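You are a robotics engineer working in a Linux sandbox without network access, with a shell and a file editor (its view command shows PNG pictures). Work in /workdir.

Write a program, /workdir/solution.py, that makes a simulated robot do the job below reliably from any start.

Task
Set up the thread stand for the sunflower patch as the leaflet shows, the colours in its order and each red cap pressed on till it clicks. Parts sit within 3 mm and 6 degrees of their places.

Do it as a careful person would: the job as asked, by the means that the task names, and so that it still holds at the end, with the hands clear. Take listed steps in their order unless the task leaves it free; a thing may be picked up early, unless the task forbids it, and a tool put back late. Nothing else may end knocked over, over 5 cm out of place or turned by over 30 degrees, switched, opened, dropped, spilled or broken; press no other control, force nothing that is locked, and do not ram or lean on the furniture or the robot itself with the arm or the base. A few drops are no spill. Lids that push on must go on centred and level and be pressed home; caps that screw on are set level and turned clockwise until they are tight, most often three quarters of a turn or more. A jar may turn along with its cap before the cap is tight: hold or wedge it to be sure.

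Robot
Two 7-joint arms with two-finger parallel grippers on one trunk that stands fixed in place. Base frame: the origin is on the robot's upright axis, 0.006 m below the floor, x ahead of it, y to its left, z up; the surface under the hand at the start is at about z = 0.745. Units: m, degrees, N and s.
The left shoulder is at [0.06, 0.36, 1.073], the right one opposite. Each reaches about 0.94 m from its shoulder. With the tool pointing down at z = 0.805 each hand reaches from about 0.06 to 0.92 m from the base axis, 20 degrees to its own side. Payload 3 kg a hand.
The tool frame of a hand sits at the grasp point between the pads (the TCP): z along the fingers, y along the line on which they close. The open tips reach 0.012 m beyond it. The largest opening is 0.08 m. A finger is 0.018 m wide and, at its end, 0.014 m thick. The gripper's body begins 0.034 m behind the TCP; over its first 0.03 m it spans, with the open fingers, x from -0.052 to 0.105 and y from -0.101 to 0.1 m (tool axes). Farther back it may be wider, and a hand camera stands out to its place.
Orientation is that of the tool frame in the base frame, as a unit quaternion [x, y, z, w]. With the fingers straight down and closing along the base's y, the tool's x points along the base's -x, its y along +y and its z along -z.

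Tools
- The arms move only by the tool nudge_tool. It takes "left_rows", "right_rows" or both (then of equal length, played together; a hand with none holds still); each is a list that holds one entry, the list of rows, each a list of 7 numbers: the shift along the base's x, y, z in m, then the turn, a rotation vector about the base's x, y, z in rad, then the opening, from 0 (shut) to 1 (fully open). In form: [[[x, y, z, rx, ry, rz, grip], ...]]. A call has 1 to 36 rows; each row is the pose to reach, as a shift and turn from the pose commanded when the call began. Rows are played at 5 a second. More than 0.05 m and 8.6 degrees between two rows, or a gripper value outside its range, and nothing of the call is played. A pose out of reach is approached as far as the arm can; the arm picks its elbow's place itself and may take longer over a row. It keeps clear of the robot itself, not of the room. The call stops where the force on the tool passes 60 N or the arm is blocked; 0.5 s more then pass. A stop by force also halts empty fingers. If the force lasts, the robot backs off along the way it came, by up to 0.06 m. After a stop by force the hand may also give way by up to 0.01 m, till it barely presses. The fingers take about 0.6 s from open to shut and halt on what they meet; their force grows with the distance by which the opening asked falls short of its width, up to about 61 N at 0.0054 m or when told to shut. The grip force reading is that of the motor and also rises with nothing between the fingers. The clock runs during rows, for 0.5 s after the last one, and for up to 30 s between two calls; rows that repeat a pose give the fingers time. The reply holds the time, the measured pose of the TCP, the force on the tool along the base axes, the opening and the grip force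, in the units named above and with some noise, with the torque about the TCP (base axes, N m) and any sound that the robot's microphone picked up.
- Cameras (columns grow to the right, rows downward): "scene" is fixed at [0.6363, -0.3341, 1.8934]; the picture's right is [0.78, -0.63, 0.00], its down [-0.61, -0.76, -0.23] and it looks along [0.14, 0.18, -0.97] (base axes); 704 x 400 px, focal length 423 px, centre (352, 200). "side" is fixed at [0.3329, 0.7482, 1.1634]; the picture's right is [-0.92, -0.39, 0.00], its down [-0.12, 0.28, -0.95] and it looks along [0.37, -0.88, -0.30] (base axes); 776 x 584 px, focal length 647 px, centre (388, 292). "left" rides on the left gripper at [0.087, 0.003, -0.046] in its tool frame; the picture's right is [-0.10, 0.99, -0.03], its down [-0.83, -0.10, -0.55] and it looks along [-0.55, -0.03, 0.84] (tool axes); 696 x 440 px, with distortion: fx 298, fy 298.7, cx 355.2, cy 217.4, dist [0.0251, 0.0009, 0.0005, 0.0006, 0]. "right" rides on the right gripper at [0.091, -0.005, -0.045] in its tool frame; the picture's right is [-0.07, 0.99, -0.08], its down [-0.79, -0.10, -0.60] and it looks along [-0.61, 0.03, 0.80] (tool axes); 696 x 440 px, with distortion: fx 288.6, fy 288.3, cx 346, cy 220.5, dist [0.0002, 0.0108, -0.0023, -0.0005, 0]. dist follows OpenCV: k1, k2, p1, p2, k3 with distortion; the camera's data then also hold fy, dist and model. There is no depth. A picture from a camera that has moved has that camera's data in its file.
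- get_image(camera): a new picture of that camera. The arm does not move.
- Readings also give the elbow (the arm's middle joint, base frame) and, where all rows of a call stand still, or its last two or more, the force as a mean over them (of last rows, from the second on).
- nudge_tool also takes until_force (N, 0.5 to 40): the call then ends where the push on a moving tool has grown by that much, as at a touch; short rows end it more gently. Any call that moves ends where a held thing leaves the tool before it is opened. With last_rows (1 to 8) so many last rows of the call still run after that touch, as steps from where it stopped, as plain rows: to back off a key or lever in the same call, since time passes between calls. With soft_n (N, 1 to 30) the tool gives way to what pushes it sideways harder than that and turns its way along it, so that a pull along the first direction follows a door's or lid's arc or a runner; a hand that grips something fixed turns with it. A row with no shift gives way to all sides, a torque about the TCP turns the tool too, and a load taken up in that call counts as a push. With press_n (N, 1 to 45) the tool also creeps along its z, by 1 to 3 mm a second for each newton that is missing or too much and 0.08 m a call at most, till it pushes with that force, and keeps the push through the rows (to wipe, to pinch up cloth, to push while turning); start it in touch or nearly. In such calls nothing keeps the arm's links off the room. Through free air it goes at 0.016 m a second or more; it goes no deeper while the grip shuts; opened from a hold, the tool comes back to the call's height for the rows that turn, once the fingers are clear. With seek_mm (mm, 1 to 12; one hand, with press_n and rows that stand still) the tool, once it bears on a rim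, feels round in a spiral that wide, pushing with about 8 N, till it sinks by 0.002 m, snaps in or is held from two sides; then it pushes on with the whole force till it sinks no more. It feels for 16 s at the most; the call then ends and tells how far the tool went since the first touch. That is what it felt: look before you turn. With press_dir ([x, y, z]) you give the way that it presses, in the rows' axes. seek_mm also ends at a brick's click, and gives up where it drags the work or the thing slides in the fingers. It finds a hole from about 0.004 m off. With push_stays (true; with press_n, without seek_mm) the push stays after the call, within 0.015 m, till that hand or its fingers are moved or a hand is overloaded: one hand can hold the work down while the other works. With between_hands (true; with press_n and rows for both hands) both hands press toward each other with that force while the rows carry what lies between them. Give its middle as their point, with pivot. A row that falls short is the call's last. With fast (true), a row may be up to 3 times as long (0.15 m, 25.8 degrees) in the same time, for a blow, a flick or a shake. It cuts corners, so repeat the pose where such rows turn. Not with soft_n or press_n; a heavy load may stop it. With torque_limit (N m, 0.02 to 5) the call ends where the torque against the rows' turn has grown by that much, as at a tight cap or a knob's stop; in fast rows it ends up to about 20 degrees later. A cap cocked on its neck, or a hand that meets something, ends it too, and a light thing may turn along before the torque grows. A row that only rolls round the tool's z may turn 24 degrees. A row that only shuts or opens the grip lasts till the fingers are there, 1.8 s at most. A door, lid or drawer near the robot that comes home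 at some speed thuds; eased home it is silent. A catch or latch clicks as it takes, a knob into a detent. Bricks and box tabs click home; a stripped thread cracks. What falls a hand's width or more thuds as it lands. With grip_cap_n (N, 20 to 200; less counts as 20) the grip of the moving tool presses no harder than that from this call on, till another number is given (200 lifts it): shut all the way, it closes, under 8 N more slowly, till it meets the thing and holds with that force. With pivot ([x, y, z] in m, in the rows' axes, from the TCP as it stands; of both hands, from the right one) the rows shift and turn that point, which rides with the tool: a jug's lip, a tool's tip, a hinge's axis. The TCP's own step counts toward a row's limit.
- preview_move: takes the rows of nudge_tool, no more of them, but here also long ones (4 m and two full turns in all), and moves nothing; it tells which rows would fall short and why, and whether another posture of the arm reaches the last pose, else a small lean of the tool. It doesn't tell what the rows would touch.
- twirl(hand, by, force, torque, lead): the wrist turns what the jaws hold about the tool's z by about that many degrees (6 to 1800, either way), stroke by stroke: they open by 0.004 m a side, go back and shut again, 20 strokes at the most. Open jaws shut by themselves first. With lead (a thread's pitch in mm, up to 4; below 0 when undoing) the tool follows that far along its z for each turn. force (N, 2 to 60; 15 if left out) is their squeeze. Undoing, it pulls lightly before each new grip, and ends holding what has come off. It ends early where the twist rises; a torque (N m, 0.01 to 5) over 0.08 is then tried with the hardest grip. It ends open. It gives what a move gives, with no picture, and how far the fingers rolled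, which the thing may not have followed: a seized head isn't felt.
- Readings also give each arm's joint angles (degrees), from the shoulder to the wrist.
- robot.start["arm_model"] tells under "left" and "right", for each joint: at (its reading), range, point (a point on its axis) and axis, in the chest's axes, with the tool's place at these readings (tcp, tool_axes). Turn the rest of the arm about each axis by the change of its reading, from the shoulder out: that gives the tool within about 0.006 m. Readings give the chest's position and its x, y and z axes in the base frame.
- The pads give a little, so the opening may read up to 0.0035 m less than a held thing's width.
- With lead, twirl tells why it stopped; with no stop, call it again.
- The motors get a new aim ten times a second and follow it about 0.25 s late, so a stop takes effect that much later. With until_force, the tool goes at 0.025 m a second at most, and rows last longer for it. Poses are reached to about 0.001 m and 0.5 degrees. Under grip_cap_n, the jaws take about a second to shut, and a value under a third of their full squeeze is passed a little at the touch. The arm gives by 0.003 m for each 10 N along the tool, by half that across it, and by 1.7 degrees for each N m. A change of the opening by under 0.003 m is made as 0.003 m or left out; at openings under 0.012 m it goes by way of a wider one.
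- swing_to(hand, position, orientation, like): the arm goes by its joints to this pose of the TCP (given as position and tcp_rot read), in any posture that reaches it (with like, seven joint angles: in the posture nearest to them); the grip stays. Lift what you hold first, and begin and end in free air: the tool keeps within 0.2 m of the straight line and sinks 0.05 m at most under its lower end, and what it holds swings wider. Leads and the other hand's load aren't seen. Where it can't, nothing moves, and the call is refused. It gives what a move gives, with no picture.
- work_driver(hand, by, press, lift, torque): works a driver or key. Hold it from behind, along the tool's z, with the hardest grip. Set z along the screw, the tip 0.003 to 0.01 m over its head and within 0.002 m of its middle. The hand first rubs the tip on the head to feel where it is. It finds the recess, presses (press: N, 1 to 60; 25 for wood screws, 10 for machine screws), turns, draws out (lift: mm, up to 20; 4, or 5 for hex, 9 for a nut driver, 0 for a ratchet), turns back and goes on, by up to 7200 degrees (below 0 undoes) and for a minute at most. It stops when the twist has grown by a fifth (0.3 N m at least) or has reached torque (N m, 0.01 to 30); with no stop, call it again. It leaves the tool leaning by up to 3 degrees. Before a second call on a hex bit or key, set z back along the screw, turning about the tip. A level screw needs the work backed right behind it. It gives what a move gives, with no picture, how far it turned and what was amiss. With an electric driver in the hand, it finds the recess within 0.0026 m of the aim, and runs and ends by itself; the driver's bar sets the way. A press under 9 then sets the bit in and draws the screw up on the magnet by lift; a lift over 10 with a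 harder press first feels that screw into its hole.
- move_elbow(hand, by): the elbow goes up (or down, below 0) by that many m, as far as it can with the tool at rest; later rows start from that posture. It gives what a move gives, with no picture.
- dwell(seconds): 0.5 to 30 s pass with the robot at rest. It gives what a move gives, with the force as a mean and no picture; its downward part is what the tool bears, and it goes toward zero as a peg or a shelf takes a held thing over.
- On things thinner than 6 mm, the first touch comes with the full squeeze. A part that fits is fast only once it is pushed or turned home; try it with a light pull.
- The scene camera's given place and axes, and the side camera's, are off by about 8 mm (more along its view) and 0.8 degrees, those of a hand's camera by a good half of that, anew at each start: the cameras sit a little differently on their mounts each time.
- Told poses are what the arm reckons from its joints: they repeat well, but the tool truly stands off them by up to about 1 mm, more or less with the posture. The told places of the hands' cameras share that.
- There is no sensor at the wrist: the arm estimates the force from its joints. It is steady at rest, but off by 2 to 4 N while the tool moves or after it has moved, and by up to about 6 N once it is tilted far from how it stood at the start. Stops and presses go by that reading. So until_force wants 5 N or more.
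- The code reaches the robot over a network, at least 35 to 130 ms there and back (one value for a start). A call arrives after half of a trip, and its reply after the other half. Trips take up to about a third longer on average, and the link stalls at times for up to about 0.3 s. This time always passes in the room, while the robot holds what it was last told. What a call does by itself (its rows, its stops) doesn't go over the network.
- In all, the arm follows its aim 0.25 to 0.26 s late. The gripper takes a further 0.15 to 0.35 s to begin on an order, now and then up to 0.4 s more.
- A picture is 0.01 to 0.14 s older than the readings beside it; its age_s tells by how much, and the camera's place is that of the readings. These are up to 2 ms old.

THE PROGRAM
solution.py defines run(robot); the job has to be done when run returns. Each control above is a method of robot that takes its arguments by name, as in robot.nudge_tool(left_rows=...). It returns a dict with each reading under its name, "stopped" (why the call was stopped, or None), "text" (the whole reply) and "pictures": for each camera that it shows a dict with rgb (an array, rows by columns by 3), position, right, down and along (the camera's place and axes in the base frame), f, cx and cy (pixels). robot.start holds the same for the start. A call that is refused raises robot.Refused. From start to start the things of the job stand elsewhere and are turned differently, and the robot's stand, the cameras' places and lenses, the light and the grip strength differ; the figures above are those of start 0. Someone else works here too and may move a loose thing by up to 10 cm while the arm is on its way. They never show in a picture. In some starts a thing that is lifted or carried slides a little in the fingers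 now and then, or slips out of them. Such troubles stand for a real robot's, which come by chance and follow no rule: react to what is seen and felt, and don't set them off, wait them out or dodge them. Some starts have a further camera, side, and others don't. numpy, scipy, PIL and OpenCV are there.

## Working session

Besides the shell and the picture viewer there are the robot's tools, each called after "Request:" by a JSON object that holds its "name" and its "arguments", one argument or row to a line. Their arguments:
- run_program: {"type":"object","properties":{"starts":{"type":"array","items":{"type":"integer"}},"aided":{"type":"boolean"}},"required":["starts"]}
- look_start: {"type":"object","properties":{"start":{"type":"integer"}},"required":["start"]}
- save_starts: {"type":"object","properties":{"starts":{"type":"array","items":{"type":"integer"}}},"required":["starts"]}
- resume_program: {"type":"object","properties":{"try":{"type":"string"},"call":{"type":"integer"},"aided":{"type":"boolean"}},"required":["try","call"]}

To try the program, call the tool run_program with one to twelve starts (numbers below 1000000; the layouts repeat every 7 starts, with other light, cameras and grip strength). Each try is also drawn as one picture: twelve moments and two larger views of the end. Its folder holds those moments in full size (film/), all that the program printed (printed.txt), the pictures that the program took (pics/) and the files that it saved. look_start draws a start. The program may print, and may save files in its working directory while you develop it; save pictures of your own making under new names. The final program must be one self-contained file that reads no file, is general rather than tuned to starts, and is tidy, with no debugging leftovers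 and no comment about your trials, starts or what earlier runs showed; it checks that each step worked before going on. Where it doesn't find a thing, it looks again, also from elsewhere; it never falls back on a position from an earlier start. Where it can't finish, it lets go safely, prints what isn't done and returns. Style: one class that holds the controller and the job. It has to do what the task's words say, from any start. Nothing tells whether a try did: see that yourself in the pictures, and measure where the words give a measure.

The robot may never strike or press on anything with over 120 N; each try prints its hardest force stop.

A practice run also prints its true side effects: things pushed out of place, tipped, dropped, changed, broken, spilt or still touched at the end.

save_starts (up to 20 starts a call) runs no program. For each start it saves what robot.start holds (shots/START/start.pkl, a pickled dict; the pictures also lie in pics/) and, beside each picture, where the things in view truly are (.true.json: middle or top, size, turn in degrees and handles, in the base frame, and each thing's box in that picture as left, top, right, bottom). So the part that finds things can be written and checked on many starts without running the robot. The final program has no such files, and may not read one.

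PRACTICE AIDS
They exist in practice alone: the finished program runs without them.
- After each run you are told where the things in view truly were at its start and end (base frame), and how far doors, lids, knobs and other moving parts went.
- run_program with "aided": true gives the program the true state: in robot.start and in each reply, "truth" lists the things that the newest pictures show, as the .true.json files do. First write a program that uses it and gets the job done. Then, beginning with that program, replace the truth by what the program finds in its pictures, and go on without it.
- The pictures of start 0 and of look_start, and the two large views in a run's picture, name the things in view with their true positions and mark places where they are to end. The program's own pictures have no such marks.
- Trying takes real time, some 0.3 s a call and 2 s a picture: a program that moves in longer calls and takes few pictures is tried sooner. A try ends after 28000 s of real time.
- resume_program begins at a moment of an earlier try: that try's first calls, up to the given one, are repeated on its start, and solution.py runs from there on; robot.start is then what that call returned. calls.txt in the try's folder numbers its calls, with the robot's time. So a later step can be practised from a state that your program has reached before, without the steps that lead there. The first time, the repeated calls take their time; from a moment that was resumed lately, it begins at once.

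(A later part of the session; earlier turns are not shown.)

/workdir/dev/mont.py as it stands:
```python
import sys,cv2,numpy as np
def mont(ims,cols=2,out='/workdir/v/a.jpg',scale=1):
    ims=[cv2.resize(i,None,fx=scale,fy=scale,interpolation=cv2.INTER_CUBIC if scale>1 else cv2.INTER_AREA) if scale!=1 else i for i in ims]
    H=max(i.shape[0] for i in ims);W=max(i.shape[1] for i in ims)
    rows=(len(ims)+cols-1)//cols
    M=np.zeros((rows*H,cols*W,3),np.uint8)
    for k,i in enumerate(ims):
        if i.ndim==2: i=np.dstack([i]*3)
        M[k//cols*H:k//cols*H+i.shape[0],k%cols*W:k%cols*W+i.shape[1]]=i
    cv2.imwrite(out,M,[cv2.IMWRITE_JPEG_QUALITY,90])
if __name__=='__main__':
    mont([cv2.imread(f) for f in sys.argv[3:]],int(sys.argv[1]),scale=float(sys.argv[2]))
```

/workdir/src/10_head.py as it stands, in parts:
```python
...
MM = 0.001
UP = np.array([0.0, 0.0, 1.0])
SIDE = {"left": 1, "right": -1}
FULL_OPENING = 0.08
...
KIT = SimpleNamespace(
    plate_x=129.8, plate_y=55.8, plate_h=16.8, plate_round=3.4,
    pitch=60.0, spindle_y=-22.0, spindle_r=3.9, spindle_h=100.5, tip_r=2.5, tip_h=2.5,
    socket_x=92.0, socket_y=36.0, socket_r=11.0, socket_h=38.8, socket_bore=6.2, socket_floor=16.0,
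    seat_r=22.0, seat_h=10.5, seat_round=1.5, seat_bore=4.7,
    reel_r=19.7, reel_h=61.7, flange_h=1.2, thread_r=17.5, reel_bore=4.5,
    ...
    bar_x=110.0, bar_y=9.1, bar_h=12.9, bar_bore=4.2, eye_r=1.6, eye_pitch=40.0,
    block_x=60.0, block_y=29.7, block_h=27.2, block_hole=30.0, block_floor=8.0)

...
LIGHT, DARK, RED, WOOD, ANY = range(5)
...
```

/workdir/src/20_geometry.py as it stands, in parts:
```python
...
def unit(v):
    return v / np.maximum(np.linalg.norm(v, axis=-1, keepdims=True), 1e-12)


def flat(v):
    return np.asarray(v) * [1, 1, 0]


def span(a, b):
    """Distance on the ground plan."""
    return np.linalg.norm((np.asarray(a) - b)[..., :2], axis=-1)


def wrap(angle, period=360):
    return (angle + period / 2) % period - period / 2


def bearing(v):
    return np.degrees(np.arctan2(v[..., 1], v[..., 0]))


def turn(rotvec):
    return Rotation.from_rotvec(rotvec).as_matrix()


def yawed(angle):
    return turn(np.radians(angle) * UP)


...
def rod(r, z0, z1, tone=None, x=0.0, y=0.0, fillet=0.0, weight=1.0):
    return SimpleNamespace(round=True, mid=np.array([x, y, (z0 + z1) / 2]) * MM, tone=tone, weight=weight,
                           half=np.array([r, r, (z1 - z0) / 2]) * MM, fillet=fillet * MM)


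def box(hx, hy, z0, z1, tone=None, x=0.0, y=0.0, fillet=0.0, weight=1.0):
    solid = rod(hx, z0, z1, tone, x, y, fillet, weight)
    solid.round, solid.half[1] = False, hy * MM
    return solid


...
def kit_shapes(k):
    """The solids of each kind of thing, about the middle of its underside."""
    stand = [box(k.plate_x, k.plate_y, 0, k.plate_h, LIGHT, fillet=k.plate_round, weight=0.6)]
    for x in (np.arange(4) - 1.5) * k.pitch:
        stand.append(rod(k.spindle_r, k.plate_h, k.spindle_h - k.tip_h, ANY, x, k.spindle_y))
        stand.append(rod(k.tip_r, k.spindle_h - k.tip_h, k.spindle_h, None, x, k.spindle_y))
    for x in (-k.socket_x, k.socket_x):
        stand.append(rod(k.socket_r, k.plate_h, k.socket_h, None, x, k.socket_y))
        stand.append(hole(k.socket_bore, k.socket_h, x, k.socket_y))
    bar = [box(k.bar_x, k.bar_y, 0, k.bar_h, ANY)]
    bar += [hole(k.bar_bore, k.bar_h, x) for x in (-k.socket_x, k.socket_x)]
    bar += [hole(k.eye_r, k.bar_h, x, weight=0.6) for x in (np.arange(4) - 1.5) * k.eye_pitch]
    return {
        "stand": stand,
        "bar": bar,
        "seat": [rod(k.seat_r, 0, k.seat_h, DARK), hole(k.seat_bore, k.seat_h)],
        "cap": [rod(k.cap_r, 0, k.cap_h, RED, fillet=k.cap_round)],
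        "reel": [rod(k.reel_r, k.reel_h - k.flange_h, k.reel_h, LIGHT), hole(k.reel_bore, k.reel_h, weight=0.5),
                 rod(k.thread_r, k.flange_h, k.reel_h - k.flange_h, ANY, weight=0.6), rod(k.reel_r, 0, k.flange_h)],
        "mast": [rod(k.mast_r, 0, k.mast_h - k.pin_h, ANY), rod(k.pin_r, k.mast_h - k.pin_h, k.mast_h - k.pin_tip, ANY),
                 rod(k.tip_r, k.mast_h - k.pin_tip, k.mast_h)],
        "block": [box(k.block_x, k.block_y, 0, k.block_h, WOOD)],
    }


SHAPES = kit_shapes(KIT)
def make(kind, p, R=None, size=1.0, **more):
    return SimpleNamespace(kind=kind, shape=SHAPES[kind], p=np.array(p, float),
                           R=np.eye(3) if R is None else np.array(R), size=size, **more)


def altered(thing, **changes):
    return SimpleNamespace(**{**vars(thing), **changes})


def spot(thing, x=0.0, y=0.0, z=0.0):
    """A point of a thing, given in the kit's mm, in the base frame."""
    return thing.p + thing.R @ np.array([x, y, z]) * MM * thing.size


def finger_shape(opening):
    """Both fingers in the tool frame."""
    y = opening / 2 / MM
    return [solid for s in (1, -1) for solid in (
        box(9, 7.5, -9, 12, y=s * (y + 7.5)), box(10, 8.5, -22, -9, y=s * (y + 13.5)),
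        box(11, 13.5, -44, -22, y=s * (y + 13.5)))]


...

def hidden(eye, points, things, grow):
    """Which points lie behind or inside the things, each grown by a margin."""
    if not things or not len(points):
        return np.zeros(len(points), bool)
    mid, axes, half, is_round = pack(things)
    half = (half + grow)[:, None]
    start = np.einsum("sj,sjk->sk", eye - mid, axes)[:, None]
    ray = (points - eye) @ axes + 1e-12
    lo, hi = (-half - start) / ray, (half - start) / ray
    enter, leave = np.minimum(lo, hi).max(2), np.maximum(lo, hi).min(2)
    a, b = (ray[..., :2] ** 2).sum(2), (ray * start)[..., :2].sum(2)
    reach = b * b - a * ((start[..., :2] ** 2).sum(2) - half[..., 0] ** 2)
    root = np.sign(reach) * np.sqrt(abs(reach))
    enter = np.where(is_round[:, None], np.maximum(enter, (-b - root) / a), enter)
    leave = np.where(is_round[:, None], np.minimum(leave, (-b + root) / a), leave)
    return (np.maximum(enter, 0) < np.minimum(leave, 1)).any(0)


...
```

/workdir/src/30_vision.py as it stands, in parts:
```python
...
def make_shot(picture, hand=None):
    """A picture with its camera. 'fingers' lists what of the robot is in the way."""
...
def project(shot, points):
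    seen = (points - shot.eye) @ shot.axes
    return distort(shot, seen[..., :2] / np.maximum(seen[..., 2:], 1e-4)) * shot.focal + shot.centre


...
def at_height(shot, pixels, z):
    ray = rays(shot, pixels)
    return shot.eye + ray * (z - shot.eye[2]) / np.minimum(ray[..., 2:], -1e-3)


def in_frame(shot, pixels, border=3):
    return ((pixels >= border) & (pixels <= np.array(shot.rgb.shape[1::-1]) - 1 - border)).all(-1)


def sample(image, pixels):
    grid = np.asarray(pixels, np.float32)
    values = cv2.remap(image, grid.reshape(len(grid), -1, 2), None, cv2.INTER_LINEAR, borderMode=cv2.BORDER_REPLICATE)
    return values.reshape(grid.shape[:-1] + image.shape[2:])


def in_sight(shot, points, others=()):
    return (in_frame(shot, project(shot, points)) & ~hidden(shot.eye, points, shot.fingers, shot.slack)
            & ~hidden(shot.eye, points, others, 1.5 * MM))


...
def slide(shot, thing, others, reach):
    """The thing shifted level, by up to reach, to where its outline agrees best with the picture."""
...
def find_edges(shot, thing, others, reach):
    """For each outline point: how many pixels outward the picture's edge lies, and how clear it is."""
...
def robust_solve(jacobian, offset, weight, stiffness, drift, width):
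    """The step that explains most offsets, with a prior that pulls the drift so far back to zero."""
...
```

View /workdir/v/a.jpg

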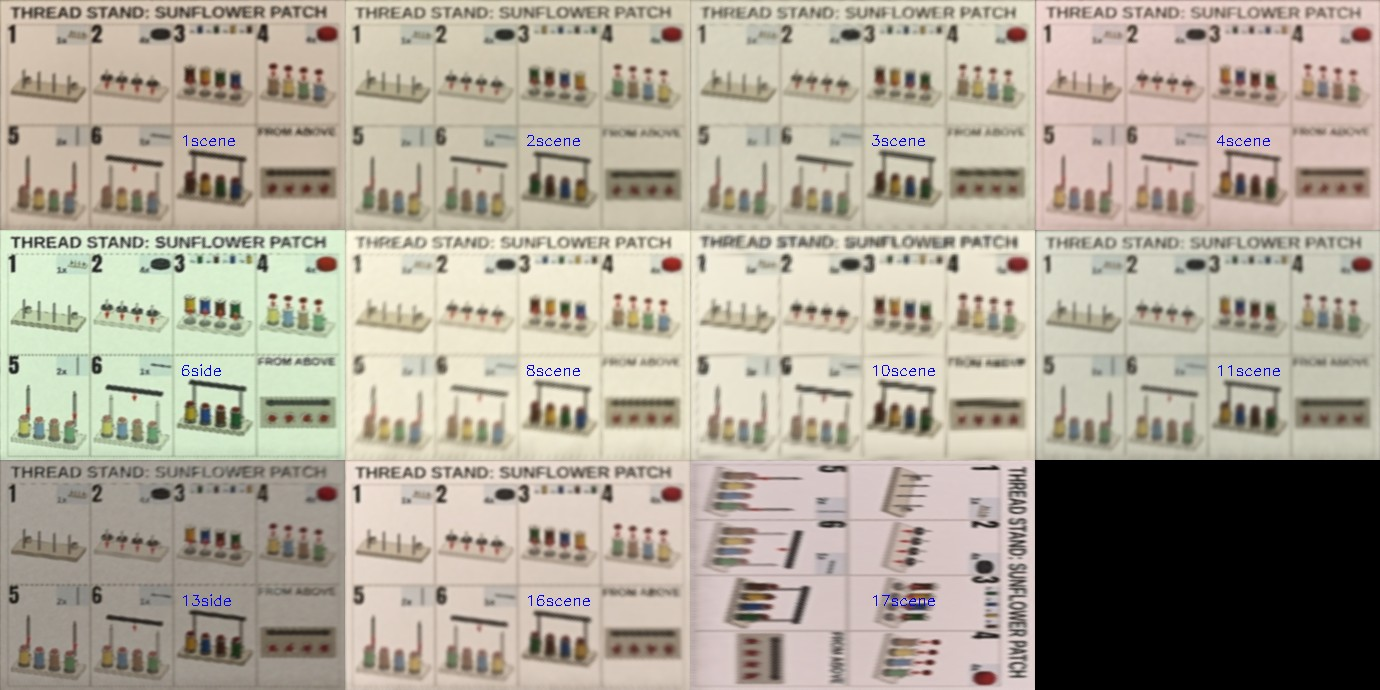

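```bash
cd /workdir; python3 - <<'EOF'
p='src/10_head.py'; s=open(p).read()
s=s.replace("block_hole=30.0, block_floor=8.0)","block_hole=30.0, block_floor=8.0,\n    leaflet_w=435.0, leaflet_h=311.0, leaflet_slope=60.0)")
s=s.rstrip()+'''

# Thread colours as shares of white.
THREADS = {"blue": (0.13, 0.27, 0.62), "green": (0.12, 0.38, 0.17), "yellow": (0.78, 0.62, 0.12),
           "brown": (0.36, 0.19, 0.11), "pink": (0.72, 0.28, 0.46), "purple": (0.35, 0.17, 0.55)}
# The leftmost reel's place in the leaflet's drawings (shares of width and height), and the step to the next.
DRAWN_REELS = {"step 3": (0.554, 0.680), "finished": (0.553, 0.202)}
DRAWN_STEP = np.array([0.0433, -0.0085])


'''
open(p,'w').write(s)
p='src/20_geometry.py'; s=open(p).read()
s=s.replace('''WOOD)],
''','''WOOD)],
        "leaflet": [box(k.leaflet_w / 2, k.leaflet_h / 2, -1, 0, LIGHT, y=k.leaflet_h / 2)],
''').replace("rod(k.seat_r, 0, k.seat_h, DARK)","rod(k.seat_r, 0, k.seat_h, DARK, fillet=k.seat_round)")
s=s.replace('''def hidden(''','''def surface_points(shape):
    """Points spread over a shape's faces."""
    points = []
    for solid in (s for s in shape if s.half[2] > 0):
        spacing = np.clip(np.sort(solid.half)[1] / 6, 5 * MM, 20 * MM)
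        ticks = [np.linspace(-1, 1, 2 + int(2 * half / spacing)) for half in solid.half]
        grid = np.array(list(itertools.product(*ticks)))
        grid = grid[abs(grid).max(1) == 1]
        if solid.round:
            grid[:, :2] = unit(grid[:, :2]) * abs(grid[:, :2]).max(1)[:, None]
        points.append(solid.mid + grid * solid.half)
    return np.vstack(points)


SURFACES = {kind: surface_points(shape) for kind, shape in SHAPES.items()}


def surface(*things):
    return np.vstack([np.zeros((0, 3))] + [t.p + SURFACES[t.kind] @ t.R.T * t.size for t in things])


def hidden(''')
open(p,'w').write(s)
EOF
cat > src/35_detect.py <<'EOF'
# ---------------------------------------------------------------- finding things

def blobs(shot, tone):
    """Contours of the patches of a tone, over a range of thresholds."""
    red, green, blue = np.moveaxis(shot.rgb, 2, 0)
    grey = (red + green + blue) / 3
    measure, levels = {
        LIGHT: (grey, range(70, 250, 12)),
        DARK: (-grey, range(-150, -20, 12)),
        RED: ((red - green) / (red + green + 20), (0.18, 0.28, 0.4)),
        WOOD: ((red - blue) / (red + blue + 20), (0.2, 0.27, 0.34, 0.42)),
    }[tone]
    for level in levels:
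        mask = cv2.morphologyEx((measure > level).astype(np.uint8), cv2.MORPH_OPEN, np.ones((3, 3)))
        contours, nesting = cv2.findContours(mask, cv2.RETR_CCOMP, cv2.CHAIN_APPROX_SIMPLE)
        for i, contour in enumerate(contours):
            if nesting[0, i, 3] < 0 and 40 < cv2.contourArea(contour) < 0.6 * mask.size:
                yield contour[:, 0].astype(np.float32)


def guesses(shot, kind, table, size):
    """Where patches in a picture have about the size and form of an upright thing."""
    tone, length, width, z, fill = {
        "stand": (LIGHT, KIT.plate_x, KIT.plate_y, KIT.plate_h, (0.75, 1)),
        "reel": (LIGHT, KIT.reel_r, KIT.reel_r, KIT.reel_h, (0.68, 0.88)),
        "seat": (DARK, KIT.seat_r, KIT.seat_r, KIT.seat_h / 2, (0.68, 0.88)),
        "bar": (DARK, KIT.bar_x, KIT.bar_y, KIT.bar_h / 2, (0.6, 1)),
        "cap": (RED, KIT.cap_r, KIT.cap_r, KIT.cap_h / 2, (0.66, 0.92)),
        "block": (WOOD, KIT.block_x, KIT.block_y, KIT.block_h / 2, (0.6, 1)),
    }[kind]
    wanted = 2 * size * np.array([length, width])
    spare = 34 if kind == "block" else 14
    found = []
    for contour in blobs(shot, tone):
        plan = (at_height(shot, contour, table + z * MM * size)[:, :2] / MM).astype(np.float32)
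        centre, sides, angle = cv2.minAreaRect(plan)
        if sides[0] < sides[1]:
            sides, angle = sides[::-1], angle + 90
        if ((sides > 0.88 * wanted - 4) & (sides < 1.08 * wanted + spare)).all():
            p = np.array([centre[0] * MM, centre[1] * MM, table])
            if fill[0] < cv2.contourArea(plan) / np.prod(sides) <= fill[1] and all(span(p, t.p) > 6 * MM for t in found):
                found += [make(kind, p, yawed(angle + flip), size) for flip in ((0, 180) if kind == "stand" else (0,))]
    return found


def freedom_on_table(kind):
    return 8, 8, 0.3, 0, 0, 4 * (kind in ("stand", "bar", "block")), 0


def detect(shots, kind, table, size, others=()):
    """The things of a kind that stand on the table, best first, each confirmed by two pictures or more."""
    groups = []
    for shot in shots:
        for guess in guesses(shot, kind, table, size):
            seen = fit([shot], slide(shot, guess, others, 8 * MM), others, freedom_on_table(kind))
            if seen.support > 0.55 and seen.share > 0.5:
                group = next((g for g in groups if span(g[0][1].p, seen.p) < 0.02), None)
                if group is None:
                    groups.append(group := [])
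                group.append((id(shot), seen))
    ranked = []
    for group in groups:
        by_shot = dict(sorted(group, key=lambda entry: entry[1].support))
        if len(by_shot) >= min(2, len(shots)):
            ranked.append((sum(t.support for t in by_shot.values()), max(by_shot.values(), key=lambda t: t.support)))
    return [thing for _, thing in sorted(ranked, key=lambda entry: -entry[0])]


def table_height(shots, near):
    """The height at which the pictures, laid on a level plane, agree best."""
    plan = np.stack(np.meshgrid(np.arange(0.5, 0.95, 0.004), np.arange(-0.55, 0.55, 0.004), [0]), -1)[:, :, 0]
    heights = near + np.arange(-0.06, 0.07, 0.004)
    agreement = []
    for z in heights:
        layers = []
        for shot in shots:
            pixels = project(shot, plan + z * UP)
            layer = np.log(sample(shot.rgb, pixels) + 20)
            layer -= cv2.GaussianBlur(layer, (0, 0), 3)
            layers.append(np.clip(layer, -0.15, 0.15) * in_frame(shot, pixels)[..., None])
        agreement.append((np.sum(layers, 0) ** 2).sum() - np.square(layers).sum())
    return heights[np.argmax(agreement)] - KIT.seat_h * MM


def remount(shot, mount_error):
    """Sets a hand picture's camera to its told place, corrected by the mount's shift and turn."""
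    shot.eye = shot.told_eye + shot.R @ mount_error[:3]
    shot.axes = turn(shot.R @ mount_error[3:]) @ shot.told_axes


def adjust(shots, things, mount_errors):
    """Refines the cameras' mounts, the things' places, their size and the table's height, all at once."""
    first_thing = 14
    first_shot = first_thing + 3 * len(things)
    sigma = np.concatenate([([5 * MM] * 3 + [0.01] * 3) * 2, [0.03, 0.05], [0.03, 0.03, 0.1] * len(things),
                            [0.3 * MM] * 3 * len(shots)])
    drift = np.zeros(len(sigma))
    for rough in (True, True, False, False):
        rows, offsets, weights = [], [], []
        for (i, shot), (j, thing) in itertools.product(enumerate(shots), enumerate(things)):
            others = [t for t in things if t is not thing]
            seen = thing
            if rough:
                seen = fit([shot], slide(shot, thing, others, 0.015), others, freedom_on_table(thing.kind))
            edge = find_edges(shot, seen, others, 3 if rough else 2)
            if edge and edge.share > 0.4 and seen.support > 0.4:
                row = np.zeros((len(edge.points), len(sigma)))
                k = 6 * list(SIDE).index(shot.hand)
                row[:, k:k + 3] = -edge.slope @ shot.R
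                row[:, k + 3:k + 6] = -np.cross(edge.points - shot.eye, edge.slope) @ shot.R
                row[:, 12] = edge.slope[:, 2]
                row[:, 13] = ((edge.points - seen.p) * edge.slope).sum(1)
                k = first_thing + 3 * j
                row[:, k:k + 2] = edge.slope[:, :2]
                row[:, k + 2] = np.cross(edge.points - seen.p, edge.slope)[:, 2]
                row[:, first_shot + 3 * i:first_shot + 3 * i + 3] = -edge.slope
                rows.append(row)
                offsets.append(edge.offset + edge.slope @ (seen.p - thing.p)
                               + row[:, k + 2] * np.radians(bearing((seen.R @ thing.R.T)[:, 0])))
                weights.append(edge.clear * edge.weight)
        step = robust_solve(np.vstack(rows), np.concatenate(offsets), np.concatenate(weights), sigma ** -2, drift,
                            18 if rough else 2)
        drift[:first_shot] += step[:first_shot]
        for hand, change in zip(SIDE, step[:12].reshape(2, 6)):
            mount_errors[hand] += change
        for shot in shots:
            remount(shot, mount_errors[shot.hand])
        for thing, (x, y, yaw) in zip(things, step[first_thing:first_shot].reshape(-1, 3)):
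            thing.p, thing.R = thing.p + [x, y, step[12]], turn(yaw * UP) @ thing.R
            thing.size *= 1 + step[13]


def colour_gaps(shares):
    """How far colours (shares of white) lie from each thread colour; shade counts for little."""
    gap = np.log(np.asarray(shares)[..., None, :] + 0.08) - np.log(np.array(list(THREADS.values())) + 0.08)
    shade = gap.mean(-1, keepdims=True)
    return np.linalg.norm(gap - 0.7 * shade, axis=-1)


def thread_shares(shots, reel, others):
    """The colour of a reel's thread as shares of its white flange, or None if no picture shows it."""
    ring = np.array([yawed(angle)[:, 0] for angle in range(0, 360, 15)])
    wall = np.array([spot(reel, *(out[:2] * KIT.thread_r), z) for z in (15, 25, 35, 45) for out in ring])
    top = np.array([spot(reel, *(out[:2] * 12), KIT.reel_h) for out in ring])
    shares = []
    for shot in shots:
        facing = (unit(shot.eye - wall) * np.tile(ring @ reel.R.T, (4, 1))).sum(1) > 0.25
        shown, top_shown = facing & in_sight(shot, wall, others), in_sight(shot, top, others)
        if shown.any() and top_shown.any():
            white = np.median(sample(shot.rgb, project(shot, top[top_shown])), 0)
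            shares += list(sample(shot.rgb, project(shot, wall[shown])) / white)
    return np.median(shares, 0) if len(shares) >= 8 else None


def leaflet_guesses(shot, table):
    """Leaflets that would stand on a long straight edge of a large light patch."""
    for contour in blobs(shot, LIGHT):
        if cv2.contourArea(contour) < 5000:
            continue
        corners = at_height(shot, cv2.approxPolyDP(contour, 3, True)[:, 0], table)
        for a, b in zip(corners, np.roll(corners, -1, 0)):
            size = span(a, b) / (KIT.leaflet_w * MM)
            if 0.8 < size < 1.2 and a[1] - b[1] > 0.15:
                slope = turn([np.radians(KIT.leaflet_slope), 0, 0])
                yield make("leaflet", (a + b) / 2, yawed(bearing(b - a)) @ slope, size)


def read_order(shot, leaflet, others):
    """The colours that a picture of the leaflet shows from left to right, and their misfit."""
    page = np.array([KIT.leaflet_w, KIT.leaflet_h])
    middles = (np.array(list(DRAWN_REELS.values()))[:, None] + np.arange(4)[:, None] * DRAWN_STEP - [0.5, 0]) * page
    patch = np.array(list(itertools.product((-2, 0, 2), (-2, 0, 2))))

    def on_page(xy):
        return leaflet.p + xy @ leaflet.R[:, :2].T * MM * leaflet.size

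    shown = in_sight(shot, on_page(middles.reshape(-1, 2)), others).reshape(-1, 4).all(1)
    if not shown.any():
        return None, np.inf
    middles = middles[shown]
    white = np.percentile(sample(shot.rgb, project(shot, on_page(middles[:, :, None] + 16 * patch))), 70, axis=(1, 2))
    readings = []
    for shift in itertools.product(range(-6, 7, 2), repeat=2):
        colours = sample(shot.rgb, project(shot, on_page(middles[:, :, None] + patch + shift)))
        gaps = colour_gaps(np.median(colours, 2) / white[:, None]).mean(0)
        places, threads = linear_sum_assignment(gaps)
        readings.append(([list(THREADS)[i] for i in threads], gaps[places, threads].max()))
    return min(readings, key=lambda reading: reading[1])


def find_leaflet(shots, table, others, hints=()):
    """The leaflet whose drawings read best in any of the pictures, with its 'order' and 'misfit'."""
    found = []
    for shot in shots:
        tried = []
        for guess in [*hints, *leaflet_guesses(shot, table)]:
            if all(span(guess.p, p) > 4 * MM for p in tried):
                tried.append(guess.p)
                leaflet = fit([shot], guess, others, (20, 20, 1, 0.5, 0.5, 3, 3), (10, 6, 3, 2))
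                leaflet.order, leaflet.misfit = read_order(shot, leaflet, others)
                if leaflet.support > 0.5 and leaflet.misfit < 0.7:
                    found.append(leaflet)
    return min(found, key=lambda t: t.misfit, default=None)


EOF
cat > src/40_arm.py <<'EOF'
# ---------------------------------------------------------------- arm geometry
# A pose is x, y, z of the TCP, then heading (where the camera stands and the fingers lean to),
# pitch (the fingers' lean from the vertical) and roll (about the heading).

FINGERS_DOWN = np.diag([1.0, -1.0, -1.0])
HAND_BODY = [box(24, 102, -60, -34), box(32, 102, -104, -60), box(16, 28, -100, -42, x=-36),
             box(19, 22, -76, -32, x=92), box(30, 8, -104, -62, x=56), box(62, 62, -270, -104)]


def attitude(poses):
    poses = np.asarray(poses, float)
    angles = np.stack([poses[..., 3], poses[..., 5], -poses[..., 4]], -1)
    return Rotation.from_euler("ZXY", angles, degrees=True).as_matrix() @ FINGERS_DOWN


def pose_of(p, R, near_heading):
    heading, roll, pitch = Rotation.from_matrix(R @ FINGERS_DOWN).as_euler("ZXY", degrees=True)
    return np.array([*p, near_heading + wrap(heading - near_heading), -pitch, roll])


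def shifted(poses, by):
    by = np.asarray(by, float)
    return poses + np.concatenate([by, 0 * by], -1)


def make_arm(start, hand):
    model, chest = start["arm_model"][hand], np.array(start["chest position"])
    p, R = np.array(start[hand + "_position"]), Rotation.from_quat(start[hand + "_tcp_rot"]).as_matrix()
    camera = make_shot(start["pictures"][hand])
    limits = np.radians(np.array(model["range"]) + [5, -5])
    limits[3, 0] = np.radians(34)  # the elbow stays a little bent
    return SimpleNamespace(
        hand=hand, side=SIDE[hand], at=np.radians(model["at"]), limits=limits, axes=unit(np.array(model["axis"])),
        points=model["point"] + chest, tcp=model["tcp"] + chest,
        tool=Rotation.from_matrix(np.transpose(model["tool_axes"])).as_matrix(),
        camera_p=(camera.eye - p) @ R, camera_R=R.T @ camera.axes,
        aim=pose_of(p, R, 180 * SIDE[hand]), free_moves=4, opening=FULL_OPENING, held=None)


def forward(arm, joints):
    """TCPs, tool axes, and the joints' points and axes for a batch of joint angles."""
    R, t = np.tile(np.eye(3), (len(joints), 1, 1)), np.zeros((len(joints), 3))
    points, axes = [], []
    for point, axis, angle in zip(arm.points, arm.axes, (joints - arm.at).T[..., None, None]):
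        points.append(R @ point + t)
        axes.append(R @ axis)
        cross = np.cross(np.eye(3), axis)
        R = R @ (np.eye(3) + np.sin(angle) * cross + (1 - np.cos(angle)) * (cross @ cross))
        t = points[-1] - R @ point
    return R @ arm.tcp + t, R @ arm.tool, np.stack(points, 1), np.stack(axes, 1)


def wound(arm, poses):
    """The poses with their headings counted the way round that the wrist can turn."""
    poses = np.array(poses, float)
    middle = bearing(poses[..., :3] - arm.points[0]) + 130 * arm.side
    poses[..., 3] = middle + wrap(poses[..., 3] - middle)
    return poses


def strain(arm, poses):
    """How near each pose takes the arm to its limits, from 0 to about 1; infinite if out of reach."""
    result = np.full(len(poses), np.inf)
    near = np.linalg.norm(poses[:, :3] - 0.207 * attitude(poses)[:, :, 2] - arm.points[0], axis=1) < 0.81
    if not near.any():
        return result
    p, R = poses[near, :3], attitude(poses[near])
    outward = bearing(p - arm.points[0])
    low, high = arm.limits.T
    joints = np.tile(np.radians([0, 35, 0, 100, 0, 40, 0]), (len(p), 1))
    joints[:, 0] = np.radians(-arm.side * outward)
    twist = arm.side * (poses[near, 3] - outward) - 180
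    joints[:, 6] = np.clip(np.radians(twist), low[6], high[6])
    for _ in range(50):
        tcp, tool, points, axes = forward(arm, joints)
        miss = np.hstack([p - tcp, 0.15 * np.cross(tool, R, axis=1).sum(2)])
        jacobian = np.concatenate([np.cross(axes, tcp[:, None] - points), 0.3 * axes], 2)
        for _ in range(2):
            damped = jacobian.transpose(0, 2, 1) @ jacobian + 1e-4 * np.eye(6)
            step = (jacobian @ np.linalg.solve(damped, miss[..., None]))[..., 0]
            jacobian = jacobian * ~((joints <= low) & (step < 0) | (joints >= high) & (step > 0))[..., None]
        joints = np.clip(joints + step / np.maximum(1, abs(step).max(1) / 0.2)[:, None], low, high)
    room = np.minimum(np.degrees(np.minimum(joints - low, high - joints).min(1)), twist + 215)
    reached = (np.linalg.norm(miss, axis=1) < 0.5 * MM) & ((tool * R).sum((1, 2)) > 2.9)
    result[near] = np.where(reached, np.maximum(1 - room / 25, 0) ** 2, np.inf)
    return result


def clearance(arm, poses, opening, obstacles, load=()):
    """For each pose, how far hand, wrist, forearm and load stay from the obstacle points (0.05 at most).

    The fingers are known better than the rest and count 4 mm more room than they have.
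    """
    fingers = finger_shape(opening)
    solids = fingers + HAND_BODY + list(load)
    mid, half = (np.array([getattr(s, name) for s in solids])[:, None] for name in ("mid", "half"))
    credit = 4 * MM * (np.arange(len(solids)) < len(fingers))[:, None]
    low, high = (mid - half).min(0) - 0.05, (mid + half).max(0) + 0.05
    result = np.full(len(poses), 0.05)
    for i, (p, R) in enumerate(zip(poses[:, :3], attitude(poses))):
        local = (obstacles - p) @ R
        local = local[((local > low) & (local < high)).all(1)]
        gaps = np.linalg.norm(np.maximum(abs(local - mid) - half, 0), axis=2) + credit
        back = unit(flat(arm.points[0] - p))
        wrist = p - 0.207 * R[:, 2] + 0.088 * unit(back - (back @ R[:, 2]) * R[:, 2])
        tall = obstacles[obstacles[:, 2] > wrist[2] - 0.11] - wrist
        forearm = unit(back + 0.3 * UP)
        beside = tall - np.clip(tall @ forearm, 0, 0.35)[:, None] * forearm
        beside = np.hypot(np.maximum(span(beside, 0) - 0.07, 0), beside[:, 2]) - 0.06
        result[i] = min(gaps.min(initial=0.05), beside.min(initial=0.05))
    return result


def fingertip_drop(pitch):
    """How far the fingers' lowest corner lies under the TCP."""
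    return 12 * MM * np.cos(np.radians(pitch)) + 9 * MM * abs(np.sin(np.radians(pitch)))


def line(a, b, stride):
    """Poses from a (left out) to b, at most a stride and 7.5 degrees apart."""
    count = int(max(1, np.ceil(np.linalg.norm(b[:3] - a[:3]) / stride), np.ceil(np.linalg.norm(b[3:] - a[3:]) / 7.5)))
    return list(np.linspace(a, b, count + 1)[1:])


EOF
cat > src/50_job.py <<'EOF'
class ThreadStandJob:
    """The controller of both arms, and the job that they do."""

    def __init__(self, robot):
        self.robot = robot
        self.readings = dict(robot.start)
        self.arms = [make_arm(robot.start, hand) for hand in SIDE]
        self.mount_errors = {hand: np.zeros(6) for hand in SIDE}
        self.calibrated = False
        self.table, self.size = 0.745, 1.0
        self.things = []
        self.stand = None

    def note(self, *words):
        pass

    # ------------------------------------------------------------ moving

    def measured(self, arm):
        R = Rotation.from_quat(self.readings[arm.hand + "_tcp_rot"]).as_matrix()
        return pose_of(self.readings[arm.hand + "_position"], R, arm.aim[3])

    def width(self, arm):
        return self.readings[arm.hand + "_gripper_width"]

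    def rows(self, arm, poses):
        poses = np.array(poses)
        turns = Rotation.from_matrix(attitude(poses) @ attitude(arm.aim).T).as_rotvec()
        grip = np.full((len(poses), 1), np.clip(arm.opening / FULL_OPENING, 0, 1))
        return {arm.hand + "_rows": [np.hstack([poses[:, :3] - arm.aim[:3], turns, grip]).tolist()]}

    def play(self, arm, poses, **options):
        """Plays poses as rows; tells whether the hand got to the last one."""
        for first in range(0, len(poses), 36):
            batch = poses[first:first + 36]
            reply = self.robot.nudge_tool(**self.rows(arm, batch), **options)
            self.readings.update(reply)
            arm.aim = min(batch[::-1], key=lambda pose: np.linalg.norm(pose[:3] - self.measured(arm)[:3])
                          + abs(wrap(pose[3] - self.measured(arm)[3])) * MM)
            miss = self.measured(arm) - batch[-1]
            if reply["stopped"] or "press_n" in options or np.linalg.norm(miss[:3]) > 2.5 * MM:
                arm.aim, arm.free_moves = self.measured(arm), 0
                if reply["stopped"] or "out of reach" in reply["text"]:
                    return False
            else:
                # The hand settles a little off its aim, anew each time: the mean miss tells the true aim.
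                arm.free_moves += 1
                arm.aim = batch[-1] + miss / min(arm.free_moves, 6)
        return True

    def glide(self, arm, pose, stride=0.02, **options):
        return self.play(arm, line(arm.aim, pose, stride), **options)

    def set_fingers(self, arm, opening, **options):
        arm.opening = opening
        self.play(arm, [arm.aim] * 2, **options)

    def others(self, *left_out):
        """The things that stand in the room, but for the given ones."""
        held = [arm.held.thing for arm in self.arms if arm.held]
        return [t for t in self.things if not any(t is other for other in (*left_out, *held))]

    def route(self, arm, start, goal, stride):
        """Poses that go up, across and down, just high enough to clear everything."""
        obstacles, load = surface(*self.others()), []
        if arm.held:
            points = surface(altered(arm.held.thing, p=arm.held.p, R=arm.held.R))
            points = points[np.argsort(points @ np.linalg.svd(points - points.mean(0), full_matrices=False)[2][0])]
            load = [SimpleNamespace(mid=(part.min(0) + part.max(0)) / 2, half=np.ptp(part, axis=0) / 2)
                    for part in np.array_split(points, 8)]
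        for z in max(start[2], goal[2]) + np.arange(0, 0.3, 0.015):
            above = [np.array([*pose[:2], z, *pose[3:]]) for pose in (start, goal)]
            if clearance(arm, np.array(line(*above, 0.02)), arm.opening, obstacles, load).min() > 0.018:
                break
        corners = [start, *above, goal]
        legs = [line(a, b, stride) + [b] for a, b in zip(corners, corners[1:]) if abs(a - b).max() > 1e-4]
        return sum(legs, []) or [goal]

    def travel(self, arm, goal):
        """Takes a hand through free air, once the other one is out of the way."""
        for other in self.arms:
            if other is not arm:
                self.park(other)
        return self.play(arm, self.route(arm, arm.aim, goal, 0.025 if arm.held else 0.045))

    def park(self, arm):
        rest = np.array([0.45, 0.48 * arm.side, self.table + 0.3, 60 * arm.side, 10, 0])
        if not self.calibrated:
            rest[3] = arm.aim[3]
        if span(arm.aim[:3], rest[:3]) > 0.02:
            self.play(arm, self.route(arm, arm.aim, rest, 0.045))

    # ------------------------------------------------------------ looking

    def look(self, arm):
        shot = make_shot(self.robot.get_image(camera=arm.hand)["pictures"][arm.hand], arm.hand)
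        shot.told_eye, shot.told_axes = shot.eye, shot.axes
        shot.R = shot.axes @ arm.camera_R.T
        shot.p = shot.eye - shot.R @ arm.camera_p
        shot.fingers = [SimpleNamespace(shape=finger_shape(self.width(arm)), p=shot.p, R=shot.R, size=1)]
        if self.calibrated:
            shot.slack = 1.5 * MM
        remount(shot, self.mount_errors[arm.hand])
        return shot

    def view_pose(self, arm, target, distance, heading, pitch):
        """The pose that has the target a little above the middle of the hand's picture."""
        pose = np.array([0, 0, 0, heading, pitch, 0], float)
        pose[:3] = target - attitude(pose) @ (arm.camera_p + arm.camera_R @ unit(np.array([0, -0.12, 1])) * distance)
        return pose

    def look_at(self, target, distance, direction=-UP, arms=None):
        """A picture of a point from about that far and along about that direction, or None."""
        obstacles, options = surface(*self.others()), []
        for arm in arms or self.arms:
            views = list(itertools.product(distance * np.array([1, 1.25, 1.6]), range(0, 360, 20), (-15, 0, 15, 25, 35)))
            poses = wound(arm, [self.view_pose(arm, target, *view) for view in views])
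            sight = target - poses[:, :3] - attitude(poses) @ arm.camera_p
            cost = (strain(arm, poses) + 4 * np.linalg.norm(sight / distance - unit(direction), axis=1)
                    + abs(poses[:, 3] - arm.aim[3]) / 200 + span(poses[:, :3], arm.aim[:3]))
            options += [(c, arm, pose) for c, pose in zip(cost, poses) if c < np.inf and pose[2] > self.table + 0.06]
        for _, arm, pose in sorted(options, key=lambda option: option[0])[:60]:
            if clearance(arm, pose[None], arm.opening, obstacles)[0] > 0.025:
                self.travel(arm, pose)
                return self.look(arm)
        return None

    def sweep(self, y):
        """Pictures of each half of the table by its own hand, from three sides."""
        shots = []
        for arm in self.arms:
            views = [(0.8, 0.45, 175, 5), (0.7, 0.38, 100, 30), (0.74, 0.36, 10, 30)]
            for x, distance, heading, pitch in views if abs(arm.aim[3]) > 90 else views[::-1]:
                target = np.array([x, y * arm.side, self.table])
                self.travel(arm, self.view_pose(arm, target, distance, heading * arm.side, pitch))
                shots.append(self.look(arm))
        return shots

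    def take_stock(self, shots):
        """Lists what stands on the table; tells whether the whole kit is among it."""
        self.things = []
        complete = True
        for kind, count in (("stand", 1), ("block", 1), ("reel", 4), ("seat", 4), ("cap", 4), ("bar", 1)):
            found = detect(shots, kind, self.table, self.size, self.things)
            self.note("stock", kind, [(t.p[:2].round(3), round(t.support, 2)) for t in found])
            self.things += found if kind == "reel" else found[:count]
            complete &= len(found) >= count
        self.stand = next(iter(self.all_of("stand")), None)
        return complete

    def all_of(self, kind):
        return [t for t in self.things if t.kind == kind]

    def calibrate(self, shots):
        adjust(shots, self.things, self.mount_errors)
        self.table, self.size = self.stand.p[2], self.stand.size
        self.note("calibrated", self.table, self.size, self.mount_errors)

    def level_things(self):
        for thing in self.things:
            thing.p[2] = self.table

    def survey(self):
        """Finds the kit, and calibrates the hand cameras on it."""
        shots = self.sweep(0.18)
        self.table = table_height(shots, self.table)
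        self.note("table", self.table)
        self.size = 0.97
        for y in (0.4, 0.05, None):
            complete = self.take_stock(shots)
            if self.stand:
                self.level_things()
                self.calibrate(shots)
                complete = self.take_stock(shots)
            if complete or y is None:
                break
            shots += self.sweep(y)
        if not complete:
            raise RuntimeError("parts of the kit were not found")
        self.calibrated = True
        block = self.all_of("block")[0]
        loose = list(self.things)
        self.things += [make("mast", spot(block, x, 0, KIT.block_floor), size=self.size)
                        for x in (-KIT.block_hole, KIT.block_hole)]
        for arm in self.arms[::-1]:
            for sideways in (0.45, -0.15):
                shots.append(self.look_at(self.stand.p + 0.02 * UP, 0.24, [0.2, -sideways * arm.side, -1], [arm]))
        shots = [shot for shot in shots if shot]
        masts, self.things = self.all_of("mast"), loose
        self.level_things()
        self.calibrate(shots)
        for thing in self.things:
            thing.on = None
        for mast, x in zip(masts, (-KIT.block_hole, KIT.block_hole)):
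            self.things.append(altered(mast, p=spot(block, x, 0, KIT.block_floor), on=block))
        return shots

    def name_reels(self, shots):
        reels = self.all_of("reel")
        gaps = []
        for reel in reels:
            shares = thread_shares(shots, reel, self.others(reel))
            if shares is None:
                shot = self.look_at(reel.p, 0.25, [0.7, 0, -1])
                shares = thread_shares([shot] if shot else [], reel, self.others(reel))
            gaps.append(colour_gaps(np.ones(3) if shares is None else shares))
            reel.colour = None
            self.note("reel", reel.p, shares, gaps[-1].round(2))
        for i, j in zip(*linear_sum_assignment(gaps)):
            reels[i].colour = list(THREADS)[j]

    def read_leaflet(self, shots):
        """The colours for spindles 1 to 4, read from close by."""
        fixed = [make_shot(picture) for name, picture in self.robot.start["pictures"].items() if name not in SIDE]
        leaflet = find_leaflet(shots, self.table, self.things) or find_leaflet(fixed, self.table, self.things)
        for y in (0.0, 0.3, -0.3):
            if leaflet is None:
                shot = self.look_at(np.array([1.05, y, self.table + 0.1]), 0.55, [1, 0, -0.7])
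                leaflet = find_leaflet([shot] if shot else [], self.table, self.things)
        if leaflet is None:
            raise RuntimeError("the leaflet was not found")
        self.note("leaflet", leaflet.p, leaflet.size, leaflet.support, leaflet.order, leaflet.misfit)
        self.things.append(altered(leaflet, on=None))
        orders = [leaflet.order]
        for sideways in (0, 0.35, -0.35):
            direction = -leaflet.R[:, 2] + sideways * leaflet.R[:, 0] - 0.3 * UP
            shot = self.look_at(spot(leaflet, 30, 110), 0.36, direction)
            close = shot and find_leaflet([shot], self.table, self.others(self.things[-1]), [leaflet])
            if close:
                self.note("leaflet", close.p, close.size, close.support, close.order, close.misfit)
                if close.order in orders:
                    return close.order
                orders.append(close.order)
        raise RuntimeError("the leaflet could not be read")

EOF
cat > src/90_run.py <<'EOF'
    def run(self):
        shots = self.survey()
        self.name_reels(shots)
        self.read_leaflet(shots)


def run(robot):
    ThreadStandJob(robot).run()
EOF
cat > dev/tail.py <<'EOF'


# ---- development hooks
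import pickle as _pk, time as _tm, traceback as _tb, copy as _cp
np.set_printoptions(suppress=True,linewidth=250,precision=4)
def _fmt(w):
    if isinstance(w,(float,np.floating)): return '%.4f'%w
    return str(w).replace('np.float64','').replace('array','')
class _Spy:
    def __init__(s,r,log): s._r=r; s._log=log; s.start=r.start; s.Refused=r.Refused; s.n=0
    def __getattr__(s,name):
        def f(**k):
            s.n+=1
            try: rep=getattr(s._r,name)(**k)
            except s._r.Refused as e:
                s._log('  #%d %s REFUSED %s'%(s.n,name,e)); raise
            if name!='get_image':
                h=k.get('hand') or ('left' if 'left_rows' in k else 'right')
                extra=[l for l in rep['text'].split('\n') if not l.startswith(('left_','right_','chest','time_s')) and 'joints allow' not in l]
                rows=k.get(h+'_rows',[[[0]*7]])[0]
                s._log('  #%d %s %s t=%s n=%d d=%s %s -> %s F%s w%s/%s q%s %s %s'%(s.n,name[:5],h[0],rep.get('time_s'),len(rows),np.round(np.array(rows[-1][:3])*1000,1),{a:b for a,b in k.items() if 'rows' not in a} or '',rep.get(h+'_position'),rep.get(h+'_contact_force'),rep.get(h+'_gripper_width'),rep.get(h+'_grasp_force'),[int(q) for q in rep.get(h+'_joint angles',[])],rep['stopped'] or '',extra or ''))
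            s.truth=rep.get('truth')
            return rep
        return f
def run(robot):
    fh=open('log.txt','w'); recs=[]; t0=_tm.process_time()
    def log(*w): fh.write(' '.join(_fmt(x) for x in w)+'\n'); fh.flush()
    spy=_Spy(robot,log)
    class Dev(ThreadStandJob):
        def note(self,*w): log('[%d]'%(_tm.process_time()-t0),*w)
        def look(self,arm):
            s=super().look(arm)
            state={k:v for k,v in vars(self).items() if k not in('robot','readings')}
            recs.append(_pk.dumps(dict(n=spy.n,shot=altered(s,rgb=None),state=state,truth=spy.truth)))
            log('  #%d look %s'%(spy.n,arm.hand)); return s
    try:
        job=Dev(spy)
        if '_experiment' in globals(): _experiment(job)
        else: job.run()
    except Exception:
        log(_tb.format_exc()); print(_tb.format_exc()[-300:])
    _pk.dump(recs,open('recs.pkl','wb')); log('cpu',_tm.process_time()-t0)
EOF
cat > build.sh <<'EOF'
#!/bin/bash
cd /workdir; cat src/*.py > final.py; cat final.py dev/tail.py $@ > solution.py; python3 -c "import ast;ast.parse(open('solution.py').read())"
EOF
chmod +x build.sh; ./build.sh
cat >> dev/lib.py <<'EOF'
def recs(run):
    if not run.startswith('/'): run=sorted(glob.glob('/workdir/runs/'+run))[-1]
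    R=[pickle.loads(b) for b in pickle.load(open(run+'/recs.pkl','rb'))]
    F=sorted([f for f in glob.glob(run+'/pics/*.png') if not f.split('/')[-1].startswith('000_') and ('left' in f or 'right' in f)],key=lambda f:int(f.split('/')[-1].split('_')[0]))
    assert len(F)==len(R),(len(F),len(R))
    out=[]
    for r,f in zip(R,F):
        r['shot'].rgb=cv2.GaussianBlur(cv2.imread(f)[:,:,::-1].astype(np.float32),(0,0),0.8); r['file']=f
        out.append(SimpleNamespace(**r,**r['state']))
    return out
EOF
python3 -c "
import sys;sys.path.insert(0,'dev')
from dims import *
S,m=load('runs/003_start7'); S=S[:5]
t=time.time(); z=table_height(S,.745); print(z,time.time()-t)
for k in ('stand','block','reel','seat','cap','bar'):
    print(k,[(f.p[:2].round(3).tolist(),round(float(f.support),2)) for f in detect(S,k,z,.97)],time.time()-t)
l=find_leaflet(S,z,[]); print(l and (l.p,l.order,l.misfit))
for n in range(20):
    d=pickle.load(open(f'shots/{n}/start.pkl','rb')); print(n,end=' ')
    for c in ('scene','side','left','right'):
        l=find_leaflet([make_shot(d['pictures'][c])],.74,[]); print(l and (''.join(o[:2] for o in l.order),round(float(l.misfit),2)),end=' ')
    print()
print({k:len(v) for k,v in SURFACES.items()})
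"
```

```text
0.7385000000000002 0.5246329307556152
stand [] 0.7238121032714844
block [] 0.7712969779968262
reel [([0.624, 0.031], 0.89)] 0.9665164947509766
seat [([0.691, -0.262], 1.0), ([0.583, -0.321], 1.0), ([0.645, -0.374], 1.0), ([0.521, -0.4], 1.0)] 1.451733112335205
cap [([0.798, -0.264], 1.0), ([0.775, -0.301], 0.94), ([0.731, -0.491], 0.98), ([0.734, -0.398], 0.94)] 1.5709607601165771
bar [([0.604, -0.116], 1.0)] 1.9323432445526123
(array([ 1.0986, -0.0144,  0.7385]), ['brown', 'yellow', 'green', 'blue'], np.float64(0.20940433965894192))
0 ('bryegrbl', 0.46) ('bryegrbl', 0.45) ('bryegrbl', 0.34) None 
1 ('bryegrbl', 0.43) ('bryegrbl', 0.35) ('pibryegr', 0.66) None 
2 ('grbrblye', 0.49) ('grbrblye', 0.37) ('grbrblye', 0.17) None 
3 ('bryeblgr', 0.5) ('bryeblgr', 0.26) ('pibrblgr', 0.51) None 
4 ('yepubrgr', 0.54) ('yeblbrgr', 0.26) None None 
5 ('bryegrbl', 0.36) ('bryegrbl', 0.46) None None 
6 ('brpupigr', 0.53) ('yeblbrgr', 0.23) None None 
7 ('bryegrbl', 0.42) ('pibrgrpu', 0.54) ('bryegrbl', 0.43) None 
8 ('bryegrbl', 0.46) ('bryegrbl', 0.36) None ('pibrgrpu', 0.65) 
9 ('grpipubr', 0.51) ('grbrblye', 0.46) ('grbrblye', 0.43) None 
10 ('pibrpugr', 0.54) ('pibrpugr', 0.52) ('pibryepu', 0.67) None 
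11 ('brblpigr', 0.53) ('brpupigr', 0.53) None None 
12 ('pibrgrpu', 0.51) ('bryegrbl', 0.39) ('bryegrbl', 0.28) None 
13 ('yepubrgr', 0.49) ('yeblbrgr', 0.34) None None 
14 ('bryegrbl', 0.46) ('bryegrbl', 0.4) ('bryegrbl', 0.5) None 
15 None ('bryegrbl', 0.25) ('bryegrbl', 0.39) ('pibrgrpu', 0.66) 
16 ('grpipubr', 0.52) ('grbrblye', 0.4) ('pigrbrpu', 0.66) None 
17 ('bryeblgr', 0.48) ('bryeblgr', 0.48) ('bryeblgr', 0.48) None 
18 ('brpupigr', 0.55) ('yeblbrgr', 0.48) ('brpupigr', 0.64) ('yeblbrgr', 0.48) 
19 ('bryegrbl', 0.38) ('pibrgrpu', 0.52) None None 
{'stand': 1854, 'bar': 656, 'seat': 272, 'cap': 146, 'reel': 838, 'mast': 428, 'block': 1046, 'leaflet': 782}
```

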